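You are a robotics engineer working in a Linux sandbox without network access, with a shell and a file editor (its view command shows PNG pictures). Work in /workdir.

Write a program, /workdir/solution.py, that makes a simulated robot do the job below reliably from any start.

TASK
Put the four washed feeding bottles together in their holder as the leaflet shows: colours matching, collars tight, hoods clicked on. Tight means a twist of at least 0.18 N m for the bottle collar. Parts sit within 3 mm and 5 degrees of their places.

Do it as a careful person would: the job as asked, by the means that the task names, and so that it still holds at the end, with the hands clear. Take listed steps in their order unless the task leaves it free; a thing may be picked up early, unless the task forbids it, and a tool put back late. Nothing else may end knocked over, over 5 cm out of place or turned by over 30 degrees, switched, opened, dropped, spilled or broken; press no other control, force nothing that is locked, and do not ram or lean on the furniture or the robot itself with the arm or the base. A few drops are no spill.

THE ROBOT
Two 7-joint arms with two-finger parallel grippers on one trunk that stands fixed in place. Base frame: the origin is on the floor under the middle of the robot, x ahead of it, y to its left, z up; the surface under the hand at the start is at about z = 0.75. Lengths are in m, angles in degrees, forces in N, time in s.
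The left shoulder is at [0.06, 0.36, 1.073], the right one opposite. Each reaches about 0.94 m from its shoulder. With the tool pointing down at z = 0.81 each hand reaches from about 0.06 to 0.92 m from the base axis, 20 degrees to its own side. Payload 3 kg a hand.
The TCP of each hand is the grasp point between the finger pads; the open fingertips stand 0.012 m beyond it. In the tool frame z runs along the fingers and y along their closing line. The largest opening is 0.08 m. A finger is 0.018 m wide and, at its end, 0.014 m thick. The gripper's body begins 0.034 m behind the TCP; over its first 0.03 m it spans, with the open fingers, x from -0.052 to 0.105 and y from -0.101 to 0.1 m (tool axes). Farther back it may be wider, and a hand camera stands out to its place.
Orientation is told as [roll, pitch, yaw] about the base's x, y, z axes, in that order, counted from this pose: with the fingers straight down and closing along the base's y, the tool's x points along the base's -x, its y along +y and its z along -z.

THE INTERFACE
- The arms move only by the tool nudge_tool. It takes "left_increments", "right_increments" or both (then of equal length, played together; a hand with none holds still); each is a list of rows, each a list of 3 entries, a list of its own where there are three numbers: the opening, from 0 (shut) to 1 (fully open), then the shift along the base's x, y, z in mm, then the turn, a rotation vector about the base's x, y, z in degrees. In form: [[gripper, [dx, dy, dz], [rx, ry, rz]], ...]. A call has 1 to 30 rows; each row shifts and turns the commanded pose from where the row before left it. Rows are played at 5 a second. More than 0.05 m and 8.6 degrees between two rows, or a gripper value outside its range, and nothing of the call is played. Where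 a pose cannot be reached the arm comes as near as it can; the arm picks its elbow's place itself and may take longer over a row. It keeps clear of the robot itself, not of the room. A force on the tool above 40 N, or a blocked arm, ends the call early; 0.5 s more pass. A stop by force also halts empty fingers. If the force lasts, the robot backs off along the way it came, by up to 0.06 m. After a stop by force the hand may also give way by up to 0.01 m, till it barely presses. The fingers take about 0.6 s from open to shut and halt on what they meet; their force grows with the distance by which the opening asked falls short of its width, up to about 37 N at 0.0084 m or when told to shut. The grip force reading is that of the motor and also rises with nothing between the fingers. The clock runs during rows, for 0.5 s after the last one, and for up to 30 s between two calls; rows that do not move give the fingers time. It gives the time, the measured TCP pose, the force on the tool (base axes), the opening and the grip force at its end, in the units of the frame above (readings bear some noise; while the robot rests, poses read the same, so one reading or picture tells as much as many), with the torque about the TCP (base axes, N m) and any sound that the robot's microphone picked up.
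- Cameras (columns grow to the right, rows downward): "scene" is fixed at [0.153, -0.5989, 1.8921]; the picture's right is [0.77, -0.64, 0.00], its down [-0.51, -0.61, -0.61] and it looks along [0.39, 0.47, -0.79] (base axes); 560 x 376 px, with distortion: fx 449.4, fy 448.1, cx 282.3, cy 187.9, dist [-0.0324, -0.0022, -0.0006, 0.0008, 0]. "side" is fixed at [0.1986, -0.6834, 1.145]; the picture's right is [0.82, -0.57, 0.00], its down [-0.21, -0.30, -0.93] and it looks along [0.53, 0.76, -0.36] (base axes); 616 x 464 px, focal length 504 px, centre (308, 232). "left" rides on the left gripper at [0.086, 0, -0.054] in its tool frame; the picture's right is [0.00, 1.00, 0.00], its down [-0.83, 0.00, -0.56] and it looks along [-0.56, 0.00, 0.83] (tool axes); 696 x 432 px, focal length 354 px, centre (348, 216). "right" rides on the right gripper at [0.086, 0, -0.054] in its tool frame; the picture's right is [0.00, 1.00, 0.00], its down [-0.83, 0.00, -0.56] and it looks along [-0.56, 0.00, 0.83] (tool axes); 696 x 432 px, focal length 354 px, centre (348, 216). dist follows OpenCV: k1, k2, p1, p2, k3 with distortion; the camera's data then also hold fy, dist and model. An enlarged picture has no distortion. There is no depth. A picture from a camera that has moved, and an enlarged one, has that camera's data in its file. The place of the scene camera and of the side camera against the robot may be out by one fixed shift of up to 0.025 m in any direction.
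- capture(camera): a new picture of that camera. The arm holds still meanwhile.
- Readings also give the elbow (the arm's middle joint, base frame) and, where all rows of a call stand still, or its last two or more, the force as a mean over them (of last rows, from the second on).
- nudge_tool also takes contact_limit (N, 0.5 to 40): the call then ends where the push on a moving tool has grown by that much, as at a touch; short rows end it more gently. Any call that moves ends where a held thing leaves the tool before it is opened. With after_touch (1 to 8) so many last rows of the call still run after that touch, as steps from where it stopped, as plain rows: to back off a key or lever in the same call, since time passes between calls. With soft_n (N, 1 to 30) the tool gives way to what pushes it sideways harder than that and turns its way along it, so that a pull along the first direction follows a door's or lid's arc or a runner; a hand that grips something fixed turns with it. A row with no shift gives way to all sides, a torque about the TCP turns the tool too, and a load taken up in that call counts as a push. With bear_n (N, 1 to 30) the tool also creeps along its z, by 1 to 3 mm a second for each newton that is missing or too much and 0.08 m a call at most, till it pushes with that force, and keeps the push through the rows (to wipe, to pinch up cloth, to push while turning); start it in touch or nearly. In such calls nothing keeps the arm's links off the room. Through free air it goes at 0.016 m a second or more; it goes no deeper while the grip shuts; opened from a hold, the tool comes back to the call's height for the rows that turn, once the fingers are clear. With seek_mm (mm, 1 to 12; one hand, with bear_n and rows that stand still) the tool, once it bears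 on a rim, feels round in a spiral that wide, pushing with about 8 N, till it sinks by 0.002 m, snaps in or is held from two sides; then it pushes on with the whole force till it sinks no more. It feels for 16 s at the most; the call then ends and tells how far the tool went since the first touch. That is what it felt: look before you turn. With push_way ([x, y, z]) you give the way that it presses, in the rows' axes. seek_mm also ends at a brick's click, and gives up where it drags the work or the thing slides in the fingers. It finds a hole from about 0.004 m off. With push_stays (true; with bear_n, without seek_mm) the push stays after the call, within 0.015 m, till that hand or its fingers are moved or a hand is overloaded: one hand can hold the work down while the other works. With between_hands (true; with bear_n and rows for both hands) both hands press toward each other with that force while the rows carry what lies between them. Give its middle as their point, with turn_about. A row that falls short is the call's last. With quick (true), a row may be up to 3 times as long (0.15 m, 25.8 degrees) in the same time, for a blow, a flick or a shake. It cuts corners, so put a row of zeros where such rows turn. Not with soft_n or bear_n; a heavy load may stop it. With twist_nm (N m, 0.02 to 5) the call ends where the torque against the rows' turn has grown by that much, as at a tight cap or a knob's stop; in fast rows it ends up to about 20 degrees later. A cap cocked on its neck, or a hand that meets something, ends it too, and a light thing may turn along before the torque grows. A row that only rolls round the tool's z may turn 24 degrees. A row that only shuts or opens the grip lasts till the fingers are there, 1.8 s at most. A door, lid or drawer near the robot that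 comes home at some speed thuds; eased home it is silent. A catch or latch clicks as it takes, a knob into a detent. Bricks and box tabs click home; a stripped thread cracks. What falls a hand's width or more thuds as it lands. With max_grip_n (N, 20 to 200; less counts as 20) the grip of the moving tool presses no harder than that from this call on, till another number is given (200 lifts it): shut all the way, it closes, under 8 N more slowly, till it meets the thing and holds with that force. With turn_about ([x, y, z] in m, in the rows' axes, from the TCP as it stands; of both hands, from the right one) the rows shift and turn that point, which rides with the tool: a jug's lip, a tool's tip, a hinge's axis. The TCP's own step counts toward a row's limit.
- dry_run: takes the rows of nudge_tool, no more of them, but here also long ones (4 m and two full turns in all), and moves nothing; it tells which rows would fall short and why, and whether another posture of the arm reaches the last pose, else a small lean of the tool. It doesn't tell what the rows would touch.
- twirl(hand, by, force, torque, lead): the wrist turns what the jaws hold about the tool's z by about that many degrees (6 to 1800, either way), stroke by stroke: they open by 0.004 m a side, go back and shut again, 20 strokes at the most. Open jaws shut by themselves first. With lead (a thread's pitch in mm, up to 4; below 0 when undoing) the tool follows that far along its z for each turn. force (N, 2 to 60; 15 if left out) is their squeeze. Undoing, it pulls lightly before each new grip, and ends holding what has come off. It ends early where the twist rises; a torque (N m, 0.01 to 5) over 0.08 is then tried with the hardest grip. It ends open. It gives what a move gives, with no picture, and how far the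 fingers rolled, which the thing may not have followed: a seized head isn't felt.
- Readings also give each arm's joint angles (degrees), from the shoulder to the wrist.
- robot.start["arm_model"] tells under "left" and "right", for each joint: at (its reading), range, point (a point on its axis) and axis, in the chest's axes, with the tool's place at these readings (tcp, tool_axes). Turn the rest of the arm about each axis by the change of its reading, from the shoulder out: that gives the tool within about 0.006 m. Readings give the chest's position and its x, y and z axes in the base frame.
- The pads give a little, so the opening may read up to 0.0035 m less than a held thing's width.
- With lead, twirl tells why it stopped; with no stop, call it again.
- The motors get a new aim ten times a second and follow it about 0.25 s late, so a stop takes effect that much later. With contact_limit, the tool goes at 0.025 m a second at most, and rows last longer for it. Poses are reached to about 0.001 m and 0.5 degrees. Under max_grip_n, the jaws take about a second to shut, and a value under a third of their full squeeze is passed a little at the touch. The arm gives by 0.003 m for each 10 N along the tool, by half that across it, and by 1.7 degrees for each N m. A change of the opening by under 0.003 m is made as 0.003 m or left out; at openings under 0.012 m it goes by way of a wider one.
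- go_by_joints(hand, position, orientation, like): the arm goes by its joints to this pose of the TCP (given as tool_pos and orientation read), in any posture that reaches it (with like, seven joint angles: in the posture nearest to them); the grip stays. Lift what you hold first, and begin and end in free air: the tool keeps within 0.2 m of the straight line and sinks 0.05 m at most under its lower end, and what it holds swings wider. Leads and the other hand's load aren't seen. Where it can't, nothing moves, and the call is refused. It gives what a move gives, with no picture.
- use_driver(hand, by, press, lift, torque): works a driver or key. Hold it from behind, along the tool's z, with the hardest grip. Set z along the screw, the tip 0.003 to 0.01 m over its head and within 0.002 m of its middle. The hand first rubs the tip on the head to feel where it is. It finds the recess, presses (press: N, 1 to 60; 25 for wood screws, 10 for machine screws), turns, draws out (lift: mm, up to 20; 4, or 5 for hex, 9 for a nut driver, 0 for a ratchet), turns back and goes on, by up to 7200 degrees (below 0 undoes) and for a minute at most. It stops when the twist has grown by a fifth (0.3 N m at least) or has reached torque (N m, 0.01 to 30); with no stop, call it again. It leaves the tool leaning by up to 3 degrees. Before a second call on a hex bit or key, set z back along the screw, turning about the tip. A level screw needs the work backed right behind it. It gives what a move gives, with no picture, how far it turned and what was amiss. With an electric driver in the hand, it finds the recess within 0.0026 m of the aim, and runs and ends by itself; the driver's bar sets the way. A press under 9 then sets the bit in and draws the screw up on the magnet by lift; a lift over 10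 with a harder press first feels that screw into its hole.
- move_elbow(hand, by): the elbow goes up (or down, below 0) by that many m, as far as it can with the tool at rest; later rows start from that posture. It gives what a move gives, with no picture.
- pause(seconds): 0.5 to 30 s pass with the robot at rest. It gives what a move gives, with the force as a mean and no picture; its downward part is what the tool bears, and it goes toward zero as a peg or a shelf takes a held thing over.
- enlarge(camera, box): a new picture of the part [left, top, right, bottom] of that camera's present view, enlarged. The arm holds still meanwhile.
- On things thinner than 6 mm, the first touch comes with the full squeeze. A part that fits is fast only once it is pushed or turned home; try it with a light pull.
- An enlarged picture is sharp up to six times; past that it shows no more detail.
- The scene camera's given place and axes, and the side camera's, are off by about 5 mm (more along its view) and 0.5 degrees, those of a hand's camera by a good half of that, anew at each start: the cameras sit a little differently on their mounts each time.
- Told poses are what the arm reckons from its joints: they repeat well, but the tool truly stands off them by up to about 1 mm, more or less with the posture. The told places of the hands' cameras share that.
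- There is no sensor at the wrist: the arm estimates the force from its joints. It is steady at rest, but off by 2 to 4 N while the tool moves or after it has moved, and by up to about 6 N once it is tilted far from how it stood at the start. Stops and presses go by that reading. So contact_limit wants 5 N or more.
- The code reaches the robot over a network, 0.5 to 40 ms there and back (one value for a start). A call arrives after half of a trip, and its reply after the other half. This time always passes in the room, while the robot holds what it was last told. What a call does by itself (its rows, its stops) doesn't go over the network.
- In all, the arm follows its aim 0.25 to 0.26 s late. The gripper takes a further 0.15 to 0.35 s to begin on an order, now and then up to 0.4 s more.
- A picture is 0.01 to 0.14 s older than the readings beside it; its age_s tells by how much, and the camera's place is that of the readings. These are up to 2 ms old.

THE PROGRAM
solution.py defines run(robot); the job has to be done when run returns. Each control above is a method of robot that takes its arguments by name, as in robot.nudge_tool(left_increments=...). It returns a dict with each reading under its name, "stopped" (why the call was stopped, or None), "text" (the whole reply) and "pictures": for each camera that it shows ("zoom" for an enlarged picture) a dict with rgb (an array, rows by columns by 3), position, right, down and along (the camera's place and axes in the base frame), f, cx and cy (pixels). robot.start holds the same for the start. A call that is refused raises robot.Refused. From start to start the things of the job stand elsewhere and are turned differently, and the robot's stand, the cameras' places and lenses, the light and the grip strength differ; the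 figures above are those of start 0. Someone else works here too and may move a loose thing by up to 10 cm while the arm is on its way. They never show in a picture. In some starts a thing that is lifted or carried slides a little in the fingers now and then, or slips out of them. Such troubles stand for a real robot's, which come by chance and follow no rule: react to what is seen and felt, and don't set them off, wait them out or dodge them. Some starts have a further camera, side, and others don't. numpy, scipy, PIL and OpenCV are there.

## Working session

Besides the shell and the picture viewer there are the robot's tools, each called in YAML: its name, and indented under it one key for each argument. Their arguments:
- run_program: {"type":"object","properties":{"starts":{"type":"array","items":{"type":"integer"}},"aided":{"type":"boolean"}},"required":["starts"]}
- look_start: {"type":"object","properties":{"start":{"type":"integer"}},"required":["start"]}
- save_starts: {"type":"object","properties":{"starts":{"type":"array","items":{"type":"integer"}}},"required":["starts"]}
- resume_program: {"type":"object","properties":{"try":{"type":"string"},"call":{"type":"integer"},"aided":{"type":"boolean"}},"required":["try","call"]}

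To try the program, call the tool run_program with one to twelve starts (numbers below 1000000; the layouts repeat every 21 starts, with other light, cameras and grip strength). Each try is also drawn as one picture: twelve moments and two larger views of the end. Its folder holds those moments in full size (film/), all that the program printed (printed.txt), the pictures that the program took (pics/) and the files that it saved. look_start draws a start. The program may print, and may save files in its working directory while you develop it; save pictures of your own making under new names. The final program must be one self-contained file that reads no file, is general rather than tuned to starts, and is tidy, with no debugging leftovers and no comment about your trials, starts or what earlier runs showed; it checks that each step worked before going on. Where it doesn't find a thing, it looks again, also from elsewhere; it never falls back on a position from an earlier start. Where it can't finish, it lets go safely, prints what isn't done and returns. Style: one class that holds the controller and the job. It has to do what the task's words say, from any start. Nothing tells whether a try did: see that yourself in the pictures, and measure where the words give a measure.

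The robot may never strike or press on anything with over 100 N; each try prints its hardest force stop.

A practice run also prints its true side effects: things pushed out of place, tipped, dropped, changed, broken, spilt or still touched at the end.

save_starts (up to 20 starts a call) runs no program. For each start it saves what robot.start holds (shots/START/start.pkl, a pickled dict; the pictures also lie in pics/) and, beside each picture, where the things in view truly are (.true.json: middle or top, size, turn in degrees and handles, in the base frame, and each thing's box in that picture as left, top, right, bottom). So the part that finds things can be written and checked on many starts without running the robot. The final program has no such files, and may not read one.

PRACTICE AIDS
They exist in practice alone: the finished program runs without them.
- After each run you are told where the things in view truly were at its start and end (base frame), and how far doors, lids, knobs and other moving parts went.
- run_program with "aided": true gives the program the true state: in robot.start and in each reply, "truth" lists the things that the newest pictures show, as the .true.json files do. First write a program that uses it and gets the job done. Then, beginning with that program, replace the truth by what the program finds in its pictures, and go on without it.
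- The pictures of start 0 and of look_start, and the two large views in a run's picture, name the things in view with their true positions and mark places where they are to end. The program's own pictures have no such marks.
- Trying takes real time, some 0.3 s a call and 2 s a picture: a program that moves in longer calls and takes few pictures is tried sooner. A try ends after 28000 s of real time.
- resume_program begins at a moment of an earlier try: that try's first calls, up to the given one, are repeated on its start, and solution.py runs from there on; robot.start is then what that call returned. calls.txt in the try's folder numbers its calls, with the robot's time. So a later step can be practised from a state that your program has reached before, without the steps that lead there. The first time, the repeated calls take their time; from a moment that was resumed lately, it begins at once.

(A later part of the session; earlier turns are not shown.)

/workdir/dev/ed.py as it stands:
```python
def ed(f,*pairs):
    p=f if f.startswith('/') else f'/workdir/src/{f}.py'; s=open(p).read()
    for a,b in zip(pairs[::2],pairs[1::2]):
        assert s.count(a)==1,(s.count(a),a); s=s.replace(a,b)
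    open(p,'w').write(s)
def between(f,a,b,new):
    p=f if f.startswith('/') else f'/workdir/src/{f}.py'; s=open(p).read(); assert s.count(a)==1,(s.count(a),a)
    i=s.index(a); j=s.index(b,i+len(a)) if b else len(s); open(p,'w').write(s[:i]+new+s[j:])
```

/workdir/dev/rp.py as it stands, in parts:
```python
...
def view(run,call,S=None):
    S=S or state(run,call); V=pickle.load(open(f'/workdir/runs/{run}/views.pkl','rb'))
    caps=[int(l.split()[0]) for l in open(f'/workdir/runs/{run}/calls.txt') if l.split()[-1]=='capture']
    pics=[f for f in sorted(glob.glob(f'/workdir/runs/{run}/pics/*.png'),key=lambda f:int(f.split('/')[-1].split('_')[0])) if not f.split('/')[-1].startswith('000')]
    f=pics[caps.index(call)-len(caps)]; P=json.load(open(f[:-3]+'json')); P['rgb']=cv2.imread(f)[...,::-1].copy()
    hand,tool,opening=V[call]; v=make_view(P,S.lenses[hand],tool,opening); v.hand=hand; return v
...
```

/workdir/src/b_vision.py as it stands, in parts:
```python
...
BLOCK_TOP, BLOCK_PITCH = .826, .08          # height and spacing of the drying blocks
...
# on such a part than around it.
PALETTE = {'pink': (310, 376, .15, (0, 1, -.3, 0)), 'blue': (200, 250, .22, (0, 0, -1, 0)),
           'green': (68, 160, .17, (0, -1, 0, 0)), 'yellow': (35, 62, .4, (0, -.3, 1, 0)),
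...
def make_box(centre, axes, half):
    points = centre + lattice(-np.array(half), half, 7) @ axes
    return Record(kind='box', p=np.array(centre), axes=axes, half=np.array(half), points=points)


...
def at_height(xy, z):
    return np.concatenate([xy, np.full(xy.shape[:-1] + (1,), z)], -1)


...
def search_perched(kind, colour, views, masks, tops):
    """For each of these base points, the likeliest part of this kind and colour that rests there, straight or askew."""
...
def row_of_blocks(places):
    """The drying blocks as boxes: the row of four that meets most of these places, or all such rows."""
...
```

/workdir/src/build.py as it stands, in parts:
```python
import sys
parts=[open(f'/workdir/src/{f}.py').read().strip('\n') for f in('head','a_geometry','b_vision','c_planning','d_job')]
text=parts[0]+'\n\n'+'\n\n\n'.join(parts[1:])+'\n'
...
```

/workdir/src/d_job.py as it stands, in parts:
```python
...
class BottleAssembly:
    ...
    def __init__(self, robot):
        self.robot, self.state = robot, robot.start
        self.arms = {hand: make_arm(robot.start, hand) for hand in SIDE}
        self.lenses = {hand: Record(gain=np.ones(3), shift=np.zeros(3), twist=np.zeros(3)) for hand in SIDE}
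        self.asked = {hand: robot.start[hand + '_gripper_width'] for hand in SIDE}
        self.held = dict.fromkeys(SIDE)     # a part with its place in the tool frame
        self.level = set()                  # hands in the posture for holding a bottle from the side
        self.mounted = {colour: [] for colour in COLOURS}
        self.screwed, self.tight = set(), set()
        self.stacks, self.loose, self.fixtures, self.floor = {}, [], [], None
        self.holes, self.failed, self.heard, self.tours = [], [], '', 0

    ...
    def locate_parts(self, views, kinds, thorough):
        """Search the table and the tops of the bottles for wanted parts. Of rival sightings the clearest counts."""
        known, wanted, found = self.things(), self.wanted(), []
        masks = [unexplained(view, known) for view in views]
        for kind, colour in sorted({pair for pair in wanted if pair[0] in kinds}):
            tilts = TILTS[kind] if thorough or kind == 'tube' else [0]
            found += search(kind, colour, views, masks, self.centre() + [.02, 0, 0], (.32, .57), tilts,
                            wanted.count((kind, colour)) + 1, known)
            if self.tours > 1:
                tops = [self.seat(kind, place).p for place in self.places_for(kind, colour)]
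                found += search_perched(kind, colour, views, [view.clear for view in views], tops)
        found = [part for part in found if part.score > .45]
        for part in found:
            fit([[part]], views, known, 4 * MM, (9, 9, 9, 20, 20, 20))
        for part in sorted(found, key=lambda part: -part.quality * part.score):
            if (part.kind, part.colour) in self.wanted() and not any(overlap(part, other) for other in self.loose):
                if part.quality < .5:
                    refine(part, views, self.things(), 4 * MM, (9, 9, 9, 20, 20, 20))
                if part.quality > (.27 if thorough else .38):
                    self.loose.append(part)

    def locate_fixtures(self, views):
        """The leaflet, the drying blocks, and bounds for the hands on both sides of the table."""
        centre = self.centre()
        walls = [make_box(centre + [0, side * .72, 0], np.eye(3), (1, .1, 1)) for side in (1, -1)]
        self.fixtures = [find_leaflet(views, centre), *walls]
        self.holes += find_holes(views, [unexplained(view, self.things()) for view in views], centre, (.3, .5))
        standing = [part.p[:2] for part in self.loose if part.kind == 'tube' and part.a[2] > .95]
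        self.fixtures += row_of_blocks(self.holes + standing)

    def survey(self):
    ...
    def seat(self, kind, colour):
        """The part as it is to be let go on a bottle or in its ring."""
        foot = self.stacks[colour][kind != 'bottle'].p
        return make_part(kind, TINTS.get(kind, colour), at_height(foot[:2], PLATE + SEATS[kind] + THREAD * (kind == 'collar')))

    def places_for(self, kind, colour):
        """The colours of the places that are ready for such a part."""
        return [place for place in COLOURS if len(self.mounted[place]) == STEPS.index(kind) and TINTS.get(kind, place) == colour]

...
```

View /tmp/a.png

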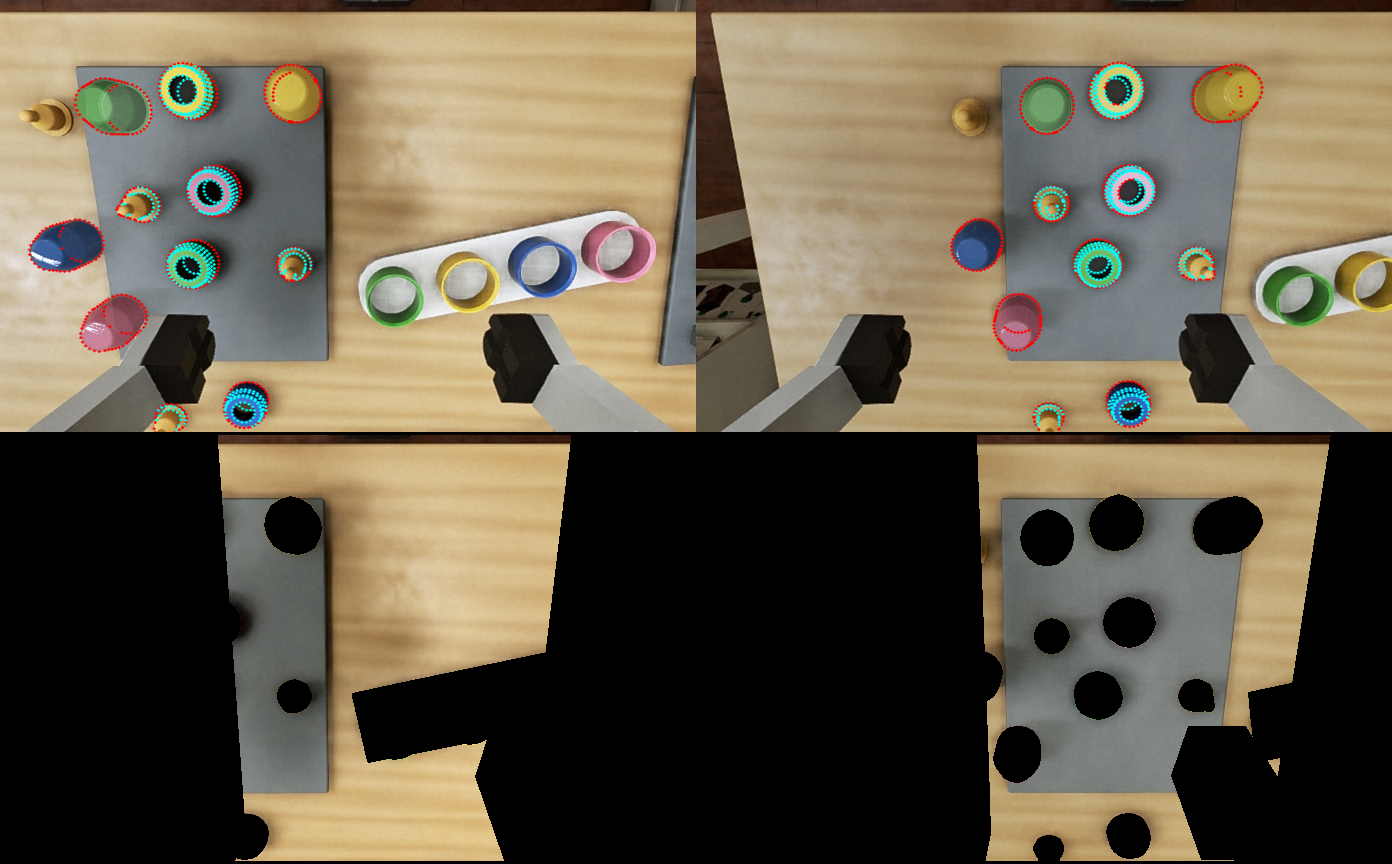

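```bash
cd /workdir && pkill -f svall; cat > /tmp/e1.py <<'E'
from ed import *
ed('d_job',"make_box(centre + [0, side * .72, 0], np.eye(3), (1, .1, 1))","make_box(centre + [0, side * .72, .5], np.eye(3), (1, .1, .5))",
'''            if self.tours > 1:
                tops = [self.seat(kind, place).p for place in self.places_for(kind, colour)]
                found += search_perched(kind, colour, views, [view.clear for view in views], tops)
''','''            perches = [self.seat(kind, place).p for place in self.places_for(kind, colour) if self.tours > 1]
            perches += [at_height(block.p[:2], BLOCK_TOP - .06) for block in self.blocks if kind == 'tube']
            found += search_perched(kind, colour, views, [view.clear for view in views], perches)
''','''        self.fixtures += row_of_blocks(self.holes + standing)
''','''        self.blocks = row_of_blocks(self.holes + standing)
        self.fixtures += self.blocks
''',"self.stacks, self.loose, self.fixtures, self.floor = {}, [], [], None","self.stacks, self.loose, self.fixtures, self.blocks, self.floor = {}, [], [], [], None")
ed('b_vision',"'blue': (200, 250, .22,","'blue': (200, 275, .13,")
E
./py /tmp/e1.py; (./py dev/svall.py $(cd runs; ls -d 025_*) > /tmp/o1.txt 2>&1 & ./py dev/svall.py $(cd runs; ls -d 031_*) > /tmp/o2.txt 2>&1; wait); cat /tmp/o1.txt /tmp/o2.txt | cut -c1-500
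```

```text
025_start105 L 0 cpu 29 blocks 4 wanted [] [] weak []
025_start106 L 1 cpu 28 blocks 5 wanted [] ['MISS feeding bottle [0.415, 0.285, 0.814] t0 got bottle/blue [407.3 286.3 752.4] t4.1 q0.72'] weak ['hood/green [ 428.9 -382.2  795.8] t158.7 q0.46 s0.48']
025_start107 L 2 cpu 37 blocks 4 wanted [] [] weak []
025_start108 L 3 cpu 29 blocks 4 wanted [] ['MISS vent tube [0.399, 0.464, 0.765] t69 got tube/white [509.2 483.2 763.1] t77.9 q0.77', 'MISS feeding bottle [0.436, 0.324, 0.814] t0 got bottle/blue [435.4 326.3 754.4] t2.1 q0.48'] weak []
025_start109 L 4 cpu 31 blocks 5 wanted [('bottle', 'pink')] ['MISS feeding bottle [0.4, 0.441, 0.814] t0 got bottle/blue [378.4 297.  753.5] t12.2 q0.53', 'MISS rubber teat [0.415, -0.188, 0.777] t0 got teat/amber [ 412.3 -187.2  754.7] t0.7 q0.69', 'MISS feeding bottle [0.386, 0.297, 0.814] t0 got bottle/blue [378.4 297.  753.5] t12.2 q0.53', 'MISS rubber teat [0.385, -0.424, 0.769] t0 got teat/amber [ 584.6 -417.5  750.2] t2.0 q0.64'] weak ['teat/amber [366.6 331.3 771.9] t117.5 q0.29 s0.62']
025_start110 L 5 cpu 28 blocks 5 wanted [('hood', 'green')] ['MISS vent tube [0.405, 0.437, 0.77] t78 got tube/white [428.7 465.1 755.2] t72.1 q0.56', 'MISS feeding bottle [0.401, 0.362, 0.814] t0 got bottle/green [506.  344.8 758.9] t0.4 q0.65'] weak ['bottle/blue [ 561.6 -341.6  756.6] t1.3 q0.40 s0.51']
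025_start111 L 6 cpu 31 blocks 5 wanted [] ['MISS rubber teat [0.415, -0.238, 0.777] t0 got teat/amber [ 410.2 -237.1  754.2] t1.8 q0.63', 'MISS feeding bottle [0.421, 0.321, 0.814] t0 got bottle/blue [416.9 321.5 752.1] t11.1 q0.54', 'MISS rubber teat [0.415, -0.397, 0.777] t0 got teat/amber [ 410.8 -398.4  755.1] t1.4 q0.48'] weak ['bottle/blue [416.9 321.5 752.1] t11.1 q0.54 s0.54']
025_start112 L 7 cpu 31 blocks 4 wanted [] ['MISS bottle collar [0.595, -0.265, 0.768] t0 got collar/pink [ 595.1 -265.7  770.9] t178.0 q0.50'] weak ['collar/green [ 684.1 -251.   758. ] t0.6 q0.39 s0.90', 'collar/blue [ 778.  -267.3  758.1] t0.7 q0.41 s0.93', 'tube/white [807.  220.  750.4] t0.5 q0.41 s0.72']
025_start113 L 8 cpu 28 blocks 4 wanted [('hood', 'green')] [] weak []
025_start114 L 9 cpu 33 blocks 4 wanted [] [] weak []
025_start120 L 15 cpu 34 blocks 4 wanted [] [] weak []
025_start125 L 20 cpu 32 blocks 4 wanted [] [] weak []
031_start210 L 0 cpu 30 blocks 4 wanted [] [] weak []
031_start212 L 2 cpu 36 blocks 4 wanted [] [] weak []
031_start220 L 10 cpu 30 blocks 4 wanted [] [] weak []
031_start221 L 11 cpu 27 blocks 4 wanted [] [] weak []
031_start222 L 12 cpu 28 blocks 4 wanted [] [] weak []
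031_start223 L 13 cpu 28 blocks 4 wanted [] [] weak []
031_start224 L 14 cpu 27 blocks 4 wanted [] [] weak []
031_start226 L 16 cpu 26 blocks 4 wanted [] [] weak []
031_start227 L 17 cpu 29 blocks 4 wanted [] [] weak []
031_start228 L 18 cpu 28 blocks 4 wanted [] [] weak []
031_start229 L 19 cpu 30 blocks 4 wanted [] [] weak []
031_start230 L 20 cpu 31 blocks 4 wanted [] [] weak ['collar/yellow [ 615.3 -163.3  760.3] t0.8 q0.42 s0.66']
```

```bash
cd /workdir; ls; ls dev; wc -l src/*.py; cat src/head.py src/a_geometry.py
```

```text
dev
pics
py
runs
shots
solution.py
src
start0
SURVEY_ONLY
cal0.py
data.py
e1.py
e10.py
e11.py
e12.py
e13.py
e14.py
e15.py
e16.py
e17.py
e18.py
e2.py
e3.py
e4.py
e5.py
e6.py
e7.py
e8.py
e9.py
ed.py
kin.py
logging_tail.py
measure.py
montage.py
rp.py
sh.py
sheet.py
sv.py
svall.py
truth.py
vcore.py
vt.py
xlib.py
xvis.py
  111 src/a_geometry.py
  610 src/b_vision.py
    6 src/build.py
  219 src/c_planning.py
  717 src/d_job.py
    9 src/head.py
 1672 total
from itertools import permutations
from types import SimpleNamespace as Record

import cv2
import numpy as np
from scipy import ndimage
from scipy.linalg import block_diag
from scipy.spatial.transform import Rotation

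MM = 1e-3
UP = np.array([0., 0., 1.])
DOWNWARD = np.diag([-1., 1., -1.])          # tool axes with the fingers down and no yaw
SIDE = {'left': 1, 'right': -1}
OTHER = {'left': 'right', 'right': 'left'}


def unit(v):
    v = np.asarray(v, float)
    return v / (np.linalg.norm(v, axis=-1, keepdims=True) + 1e-12)


def turn(rotvec):
    return Rotation.from_rotvec(rotvec).as_matrix()


def rotvec(R):
    return Rotation.from_matrix(R).as_rotvec()


def least_turn(a, b):
    """The smallest rotation that takes the direction a to b."""
    return turn(unit(np.cross(a, b) + 1e-9 * across(a)[0]) * np.arccos(np.clip(a @ b, -1, 1)))


def angle_between(R, Q):
    return np.degrees(np.linalg.norm(rotvec(R @ Q.swapaxes(-1, -2)), axis=-1))


def across(a):
    """Two unit vectors square to a and to each other."""
    e = unit(np.cross(a, [0, 1, 0] if abs(a[1]) < .9 else [1, 0, 0]))
    return np.array([e, np.cross(a, e)])


def heading(angle):
    return np.stack([np.cos(angle), np.sin(angle), 0 * angle], -1)


def tilt_of(a):
    return np.degrees(np.arccos(np.clip(a[..., 2], -1, 1)))


def tool_axes(yaw, pitch=0.):
    """The tool pitched about its closing line, then yawed (degrees)."""
    angles = np.stack(np.broadcast_arrays(pitch, yaw), -1)
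    return Rotation.from_euler('yz', angles, degrees=True).as_matrix() @ DOWNWARD


def make_arm(start, hand):
    model = start['arm_model'][hand]
    axes, origin = np.array(start['chest axes']), np.array(start['chest position'])
    return Record(side=SIDE[hand], rest=np.radians(model['at']), limits=np.radians(model['range']),
                  axis=unit(np.array(model['axis']) @ axes), point=np.array(model['point']) @ axes + origin,
                  tcp=np.array(model['tcp']) @ axes + origin, R=turn(rotvec((np.array(model['tool_axes']) @ axes).T)))


def forward(arm, q):
    """Tool poses, joint places and joint axes for rows of joint angles."""
    R, t, places, axes = np.tile(np.eye(3), (len(q), 1, 1)), np.zeros((len(q), 3)), [], []
    for axis, point, angle in zip(arm.axis, arm.point, (q - arm.rest).T):
        places.append(R @ point + t)
        axes.append(R @ axis)
        R = R @ turn(angle[:, None] * axis)
        t = places[-1] - R @ point
    return R @ arm.tcp + t, R @ arm.R, np.stack(places, 1), np.stack(axes, 1)


def bearing(arm, p):
    return np.arctan2(p[..., 1] - arm.point[0, 1], p[..., 0] - arm.point[0, 0])


def lean_and_yaw(arm, p, R):
    """Split a tool pose into a lean from the vertical and a yaw that the wrist can take without wrapping round."""
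    z = R[..., 2]
    lean = unit(np.cross(-UP, z)) * np.arccos(np.clip(-z[..., 2:], -1, 1))
    x = (turn(-lean) @ R)[..., 0]
    middle = bearing(arm, p) + arm.side * arm.limits[6].mean()
    return lean, middle + (np.arctan2(-x[..., 1], -x[..., 0]) - middle + np.pi) % (2 * np.pi) - np.pi


def inverse(arm, p, R, seed=None):
    """Joint angles for rows of tool poses, whether they are reached well inside the limits, and the joint places."""
    q = np.tile(np.radians([0., 25, 0, 100, 0, 55, 0]) if seed is None else seed, (len(p), 1))
    q[:, 0] -= arm.side * bearing(arm, p)
    if seed is None:
        q[:, 6] = arm.side * (lean_and_yaw(arm, p, R)[1] - bearing(arm, p))
    low, high = (arm.limits + np.radians([[8, -8]] * 3 + [[36, -8]] + [[8, -8]] * 2 + [[14, -14]])).T
    for _ in range(30):
        t, now, places, axes = forward(arm, q)
        miss = np.c_[p - t, .2 * rotvec(R @ now.swapaxes(1, 2))]
        J = np.concatenate([np.cross(axes, t[:, None] - places), .2 * axes], 2)
        step = (J @ np.linalg.solve(J.swapaxes(1, 2) @ J + 1e-4 * np.eye(6), miss[..., None]))[..., 0]
        q = np.clip(q + step / np.maximum(1, np.abs(step).max(1, keepdims=True) / .3), low, high)
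    return q, np.linalg.norm(miss, axis=1) < .5 * MM, places


def stretch(arm, p, R):
    """The least distance that the wrist can have from the shoulder at these tool poses."""
    way, z = p - .207 * R[..., 2] - arm.point[1], R[..., 2]
    return np.hypot(np.sum(way * z, -1), np.linalg.norm(np.cross(way, z), axis=-1) - .088)


def glide(arm, start, end, count):
    """Tool poses that lead from start to end, the wrist turning the way that it can and keeping off the shoulder."""
    (lean0, yaw0), (lean1, yaw1) = lean_and_yaw(arm, *start), lean_and_yaw(arm, *end)
    s, way = np.linspace(0, 1, count)[:, None], end[0] - start[0]
    p, R = start[0] + s * way, turn(lean0 + s * (lean1 - lean0)) @ turn((yaw0 + s * (yaw1 - yaw0)) * UP) @ DOWNWARD
    far = stretch(arm, p, R)
    bow = np.maximum(min(far[0], far[-1], .33) - far, 0) * min(10 * np.linalg.norm(way[:2]), 1.3)
    return p + bow[:, None] * heading(bearing(arm, p)), R
```

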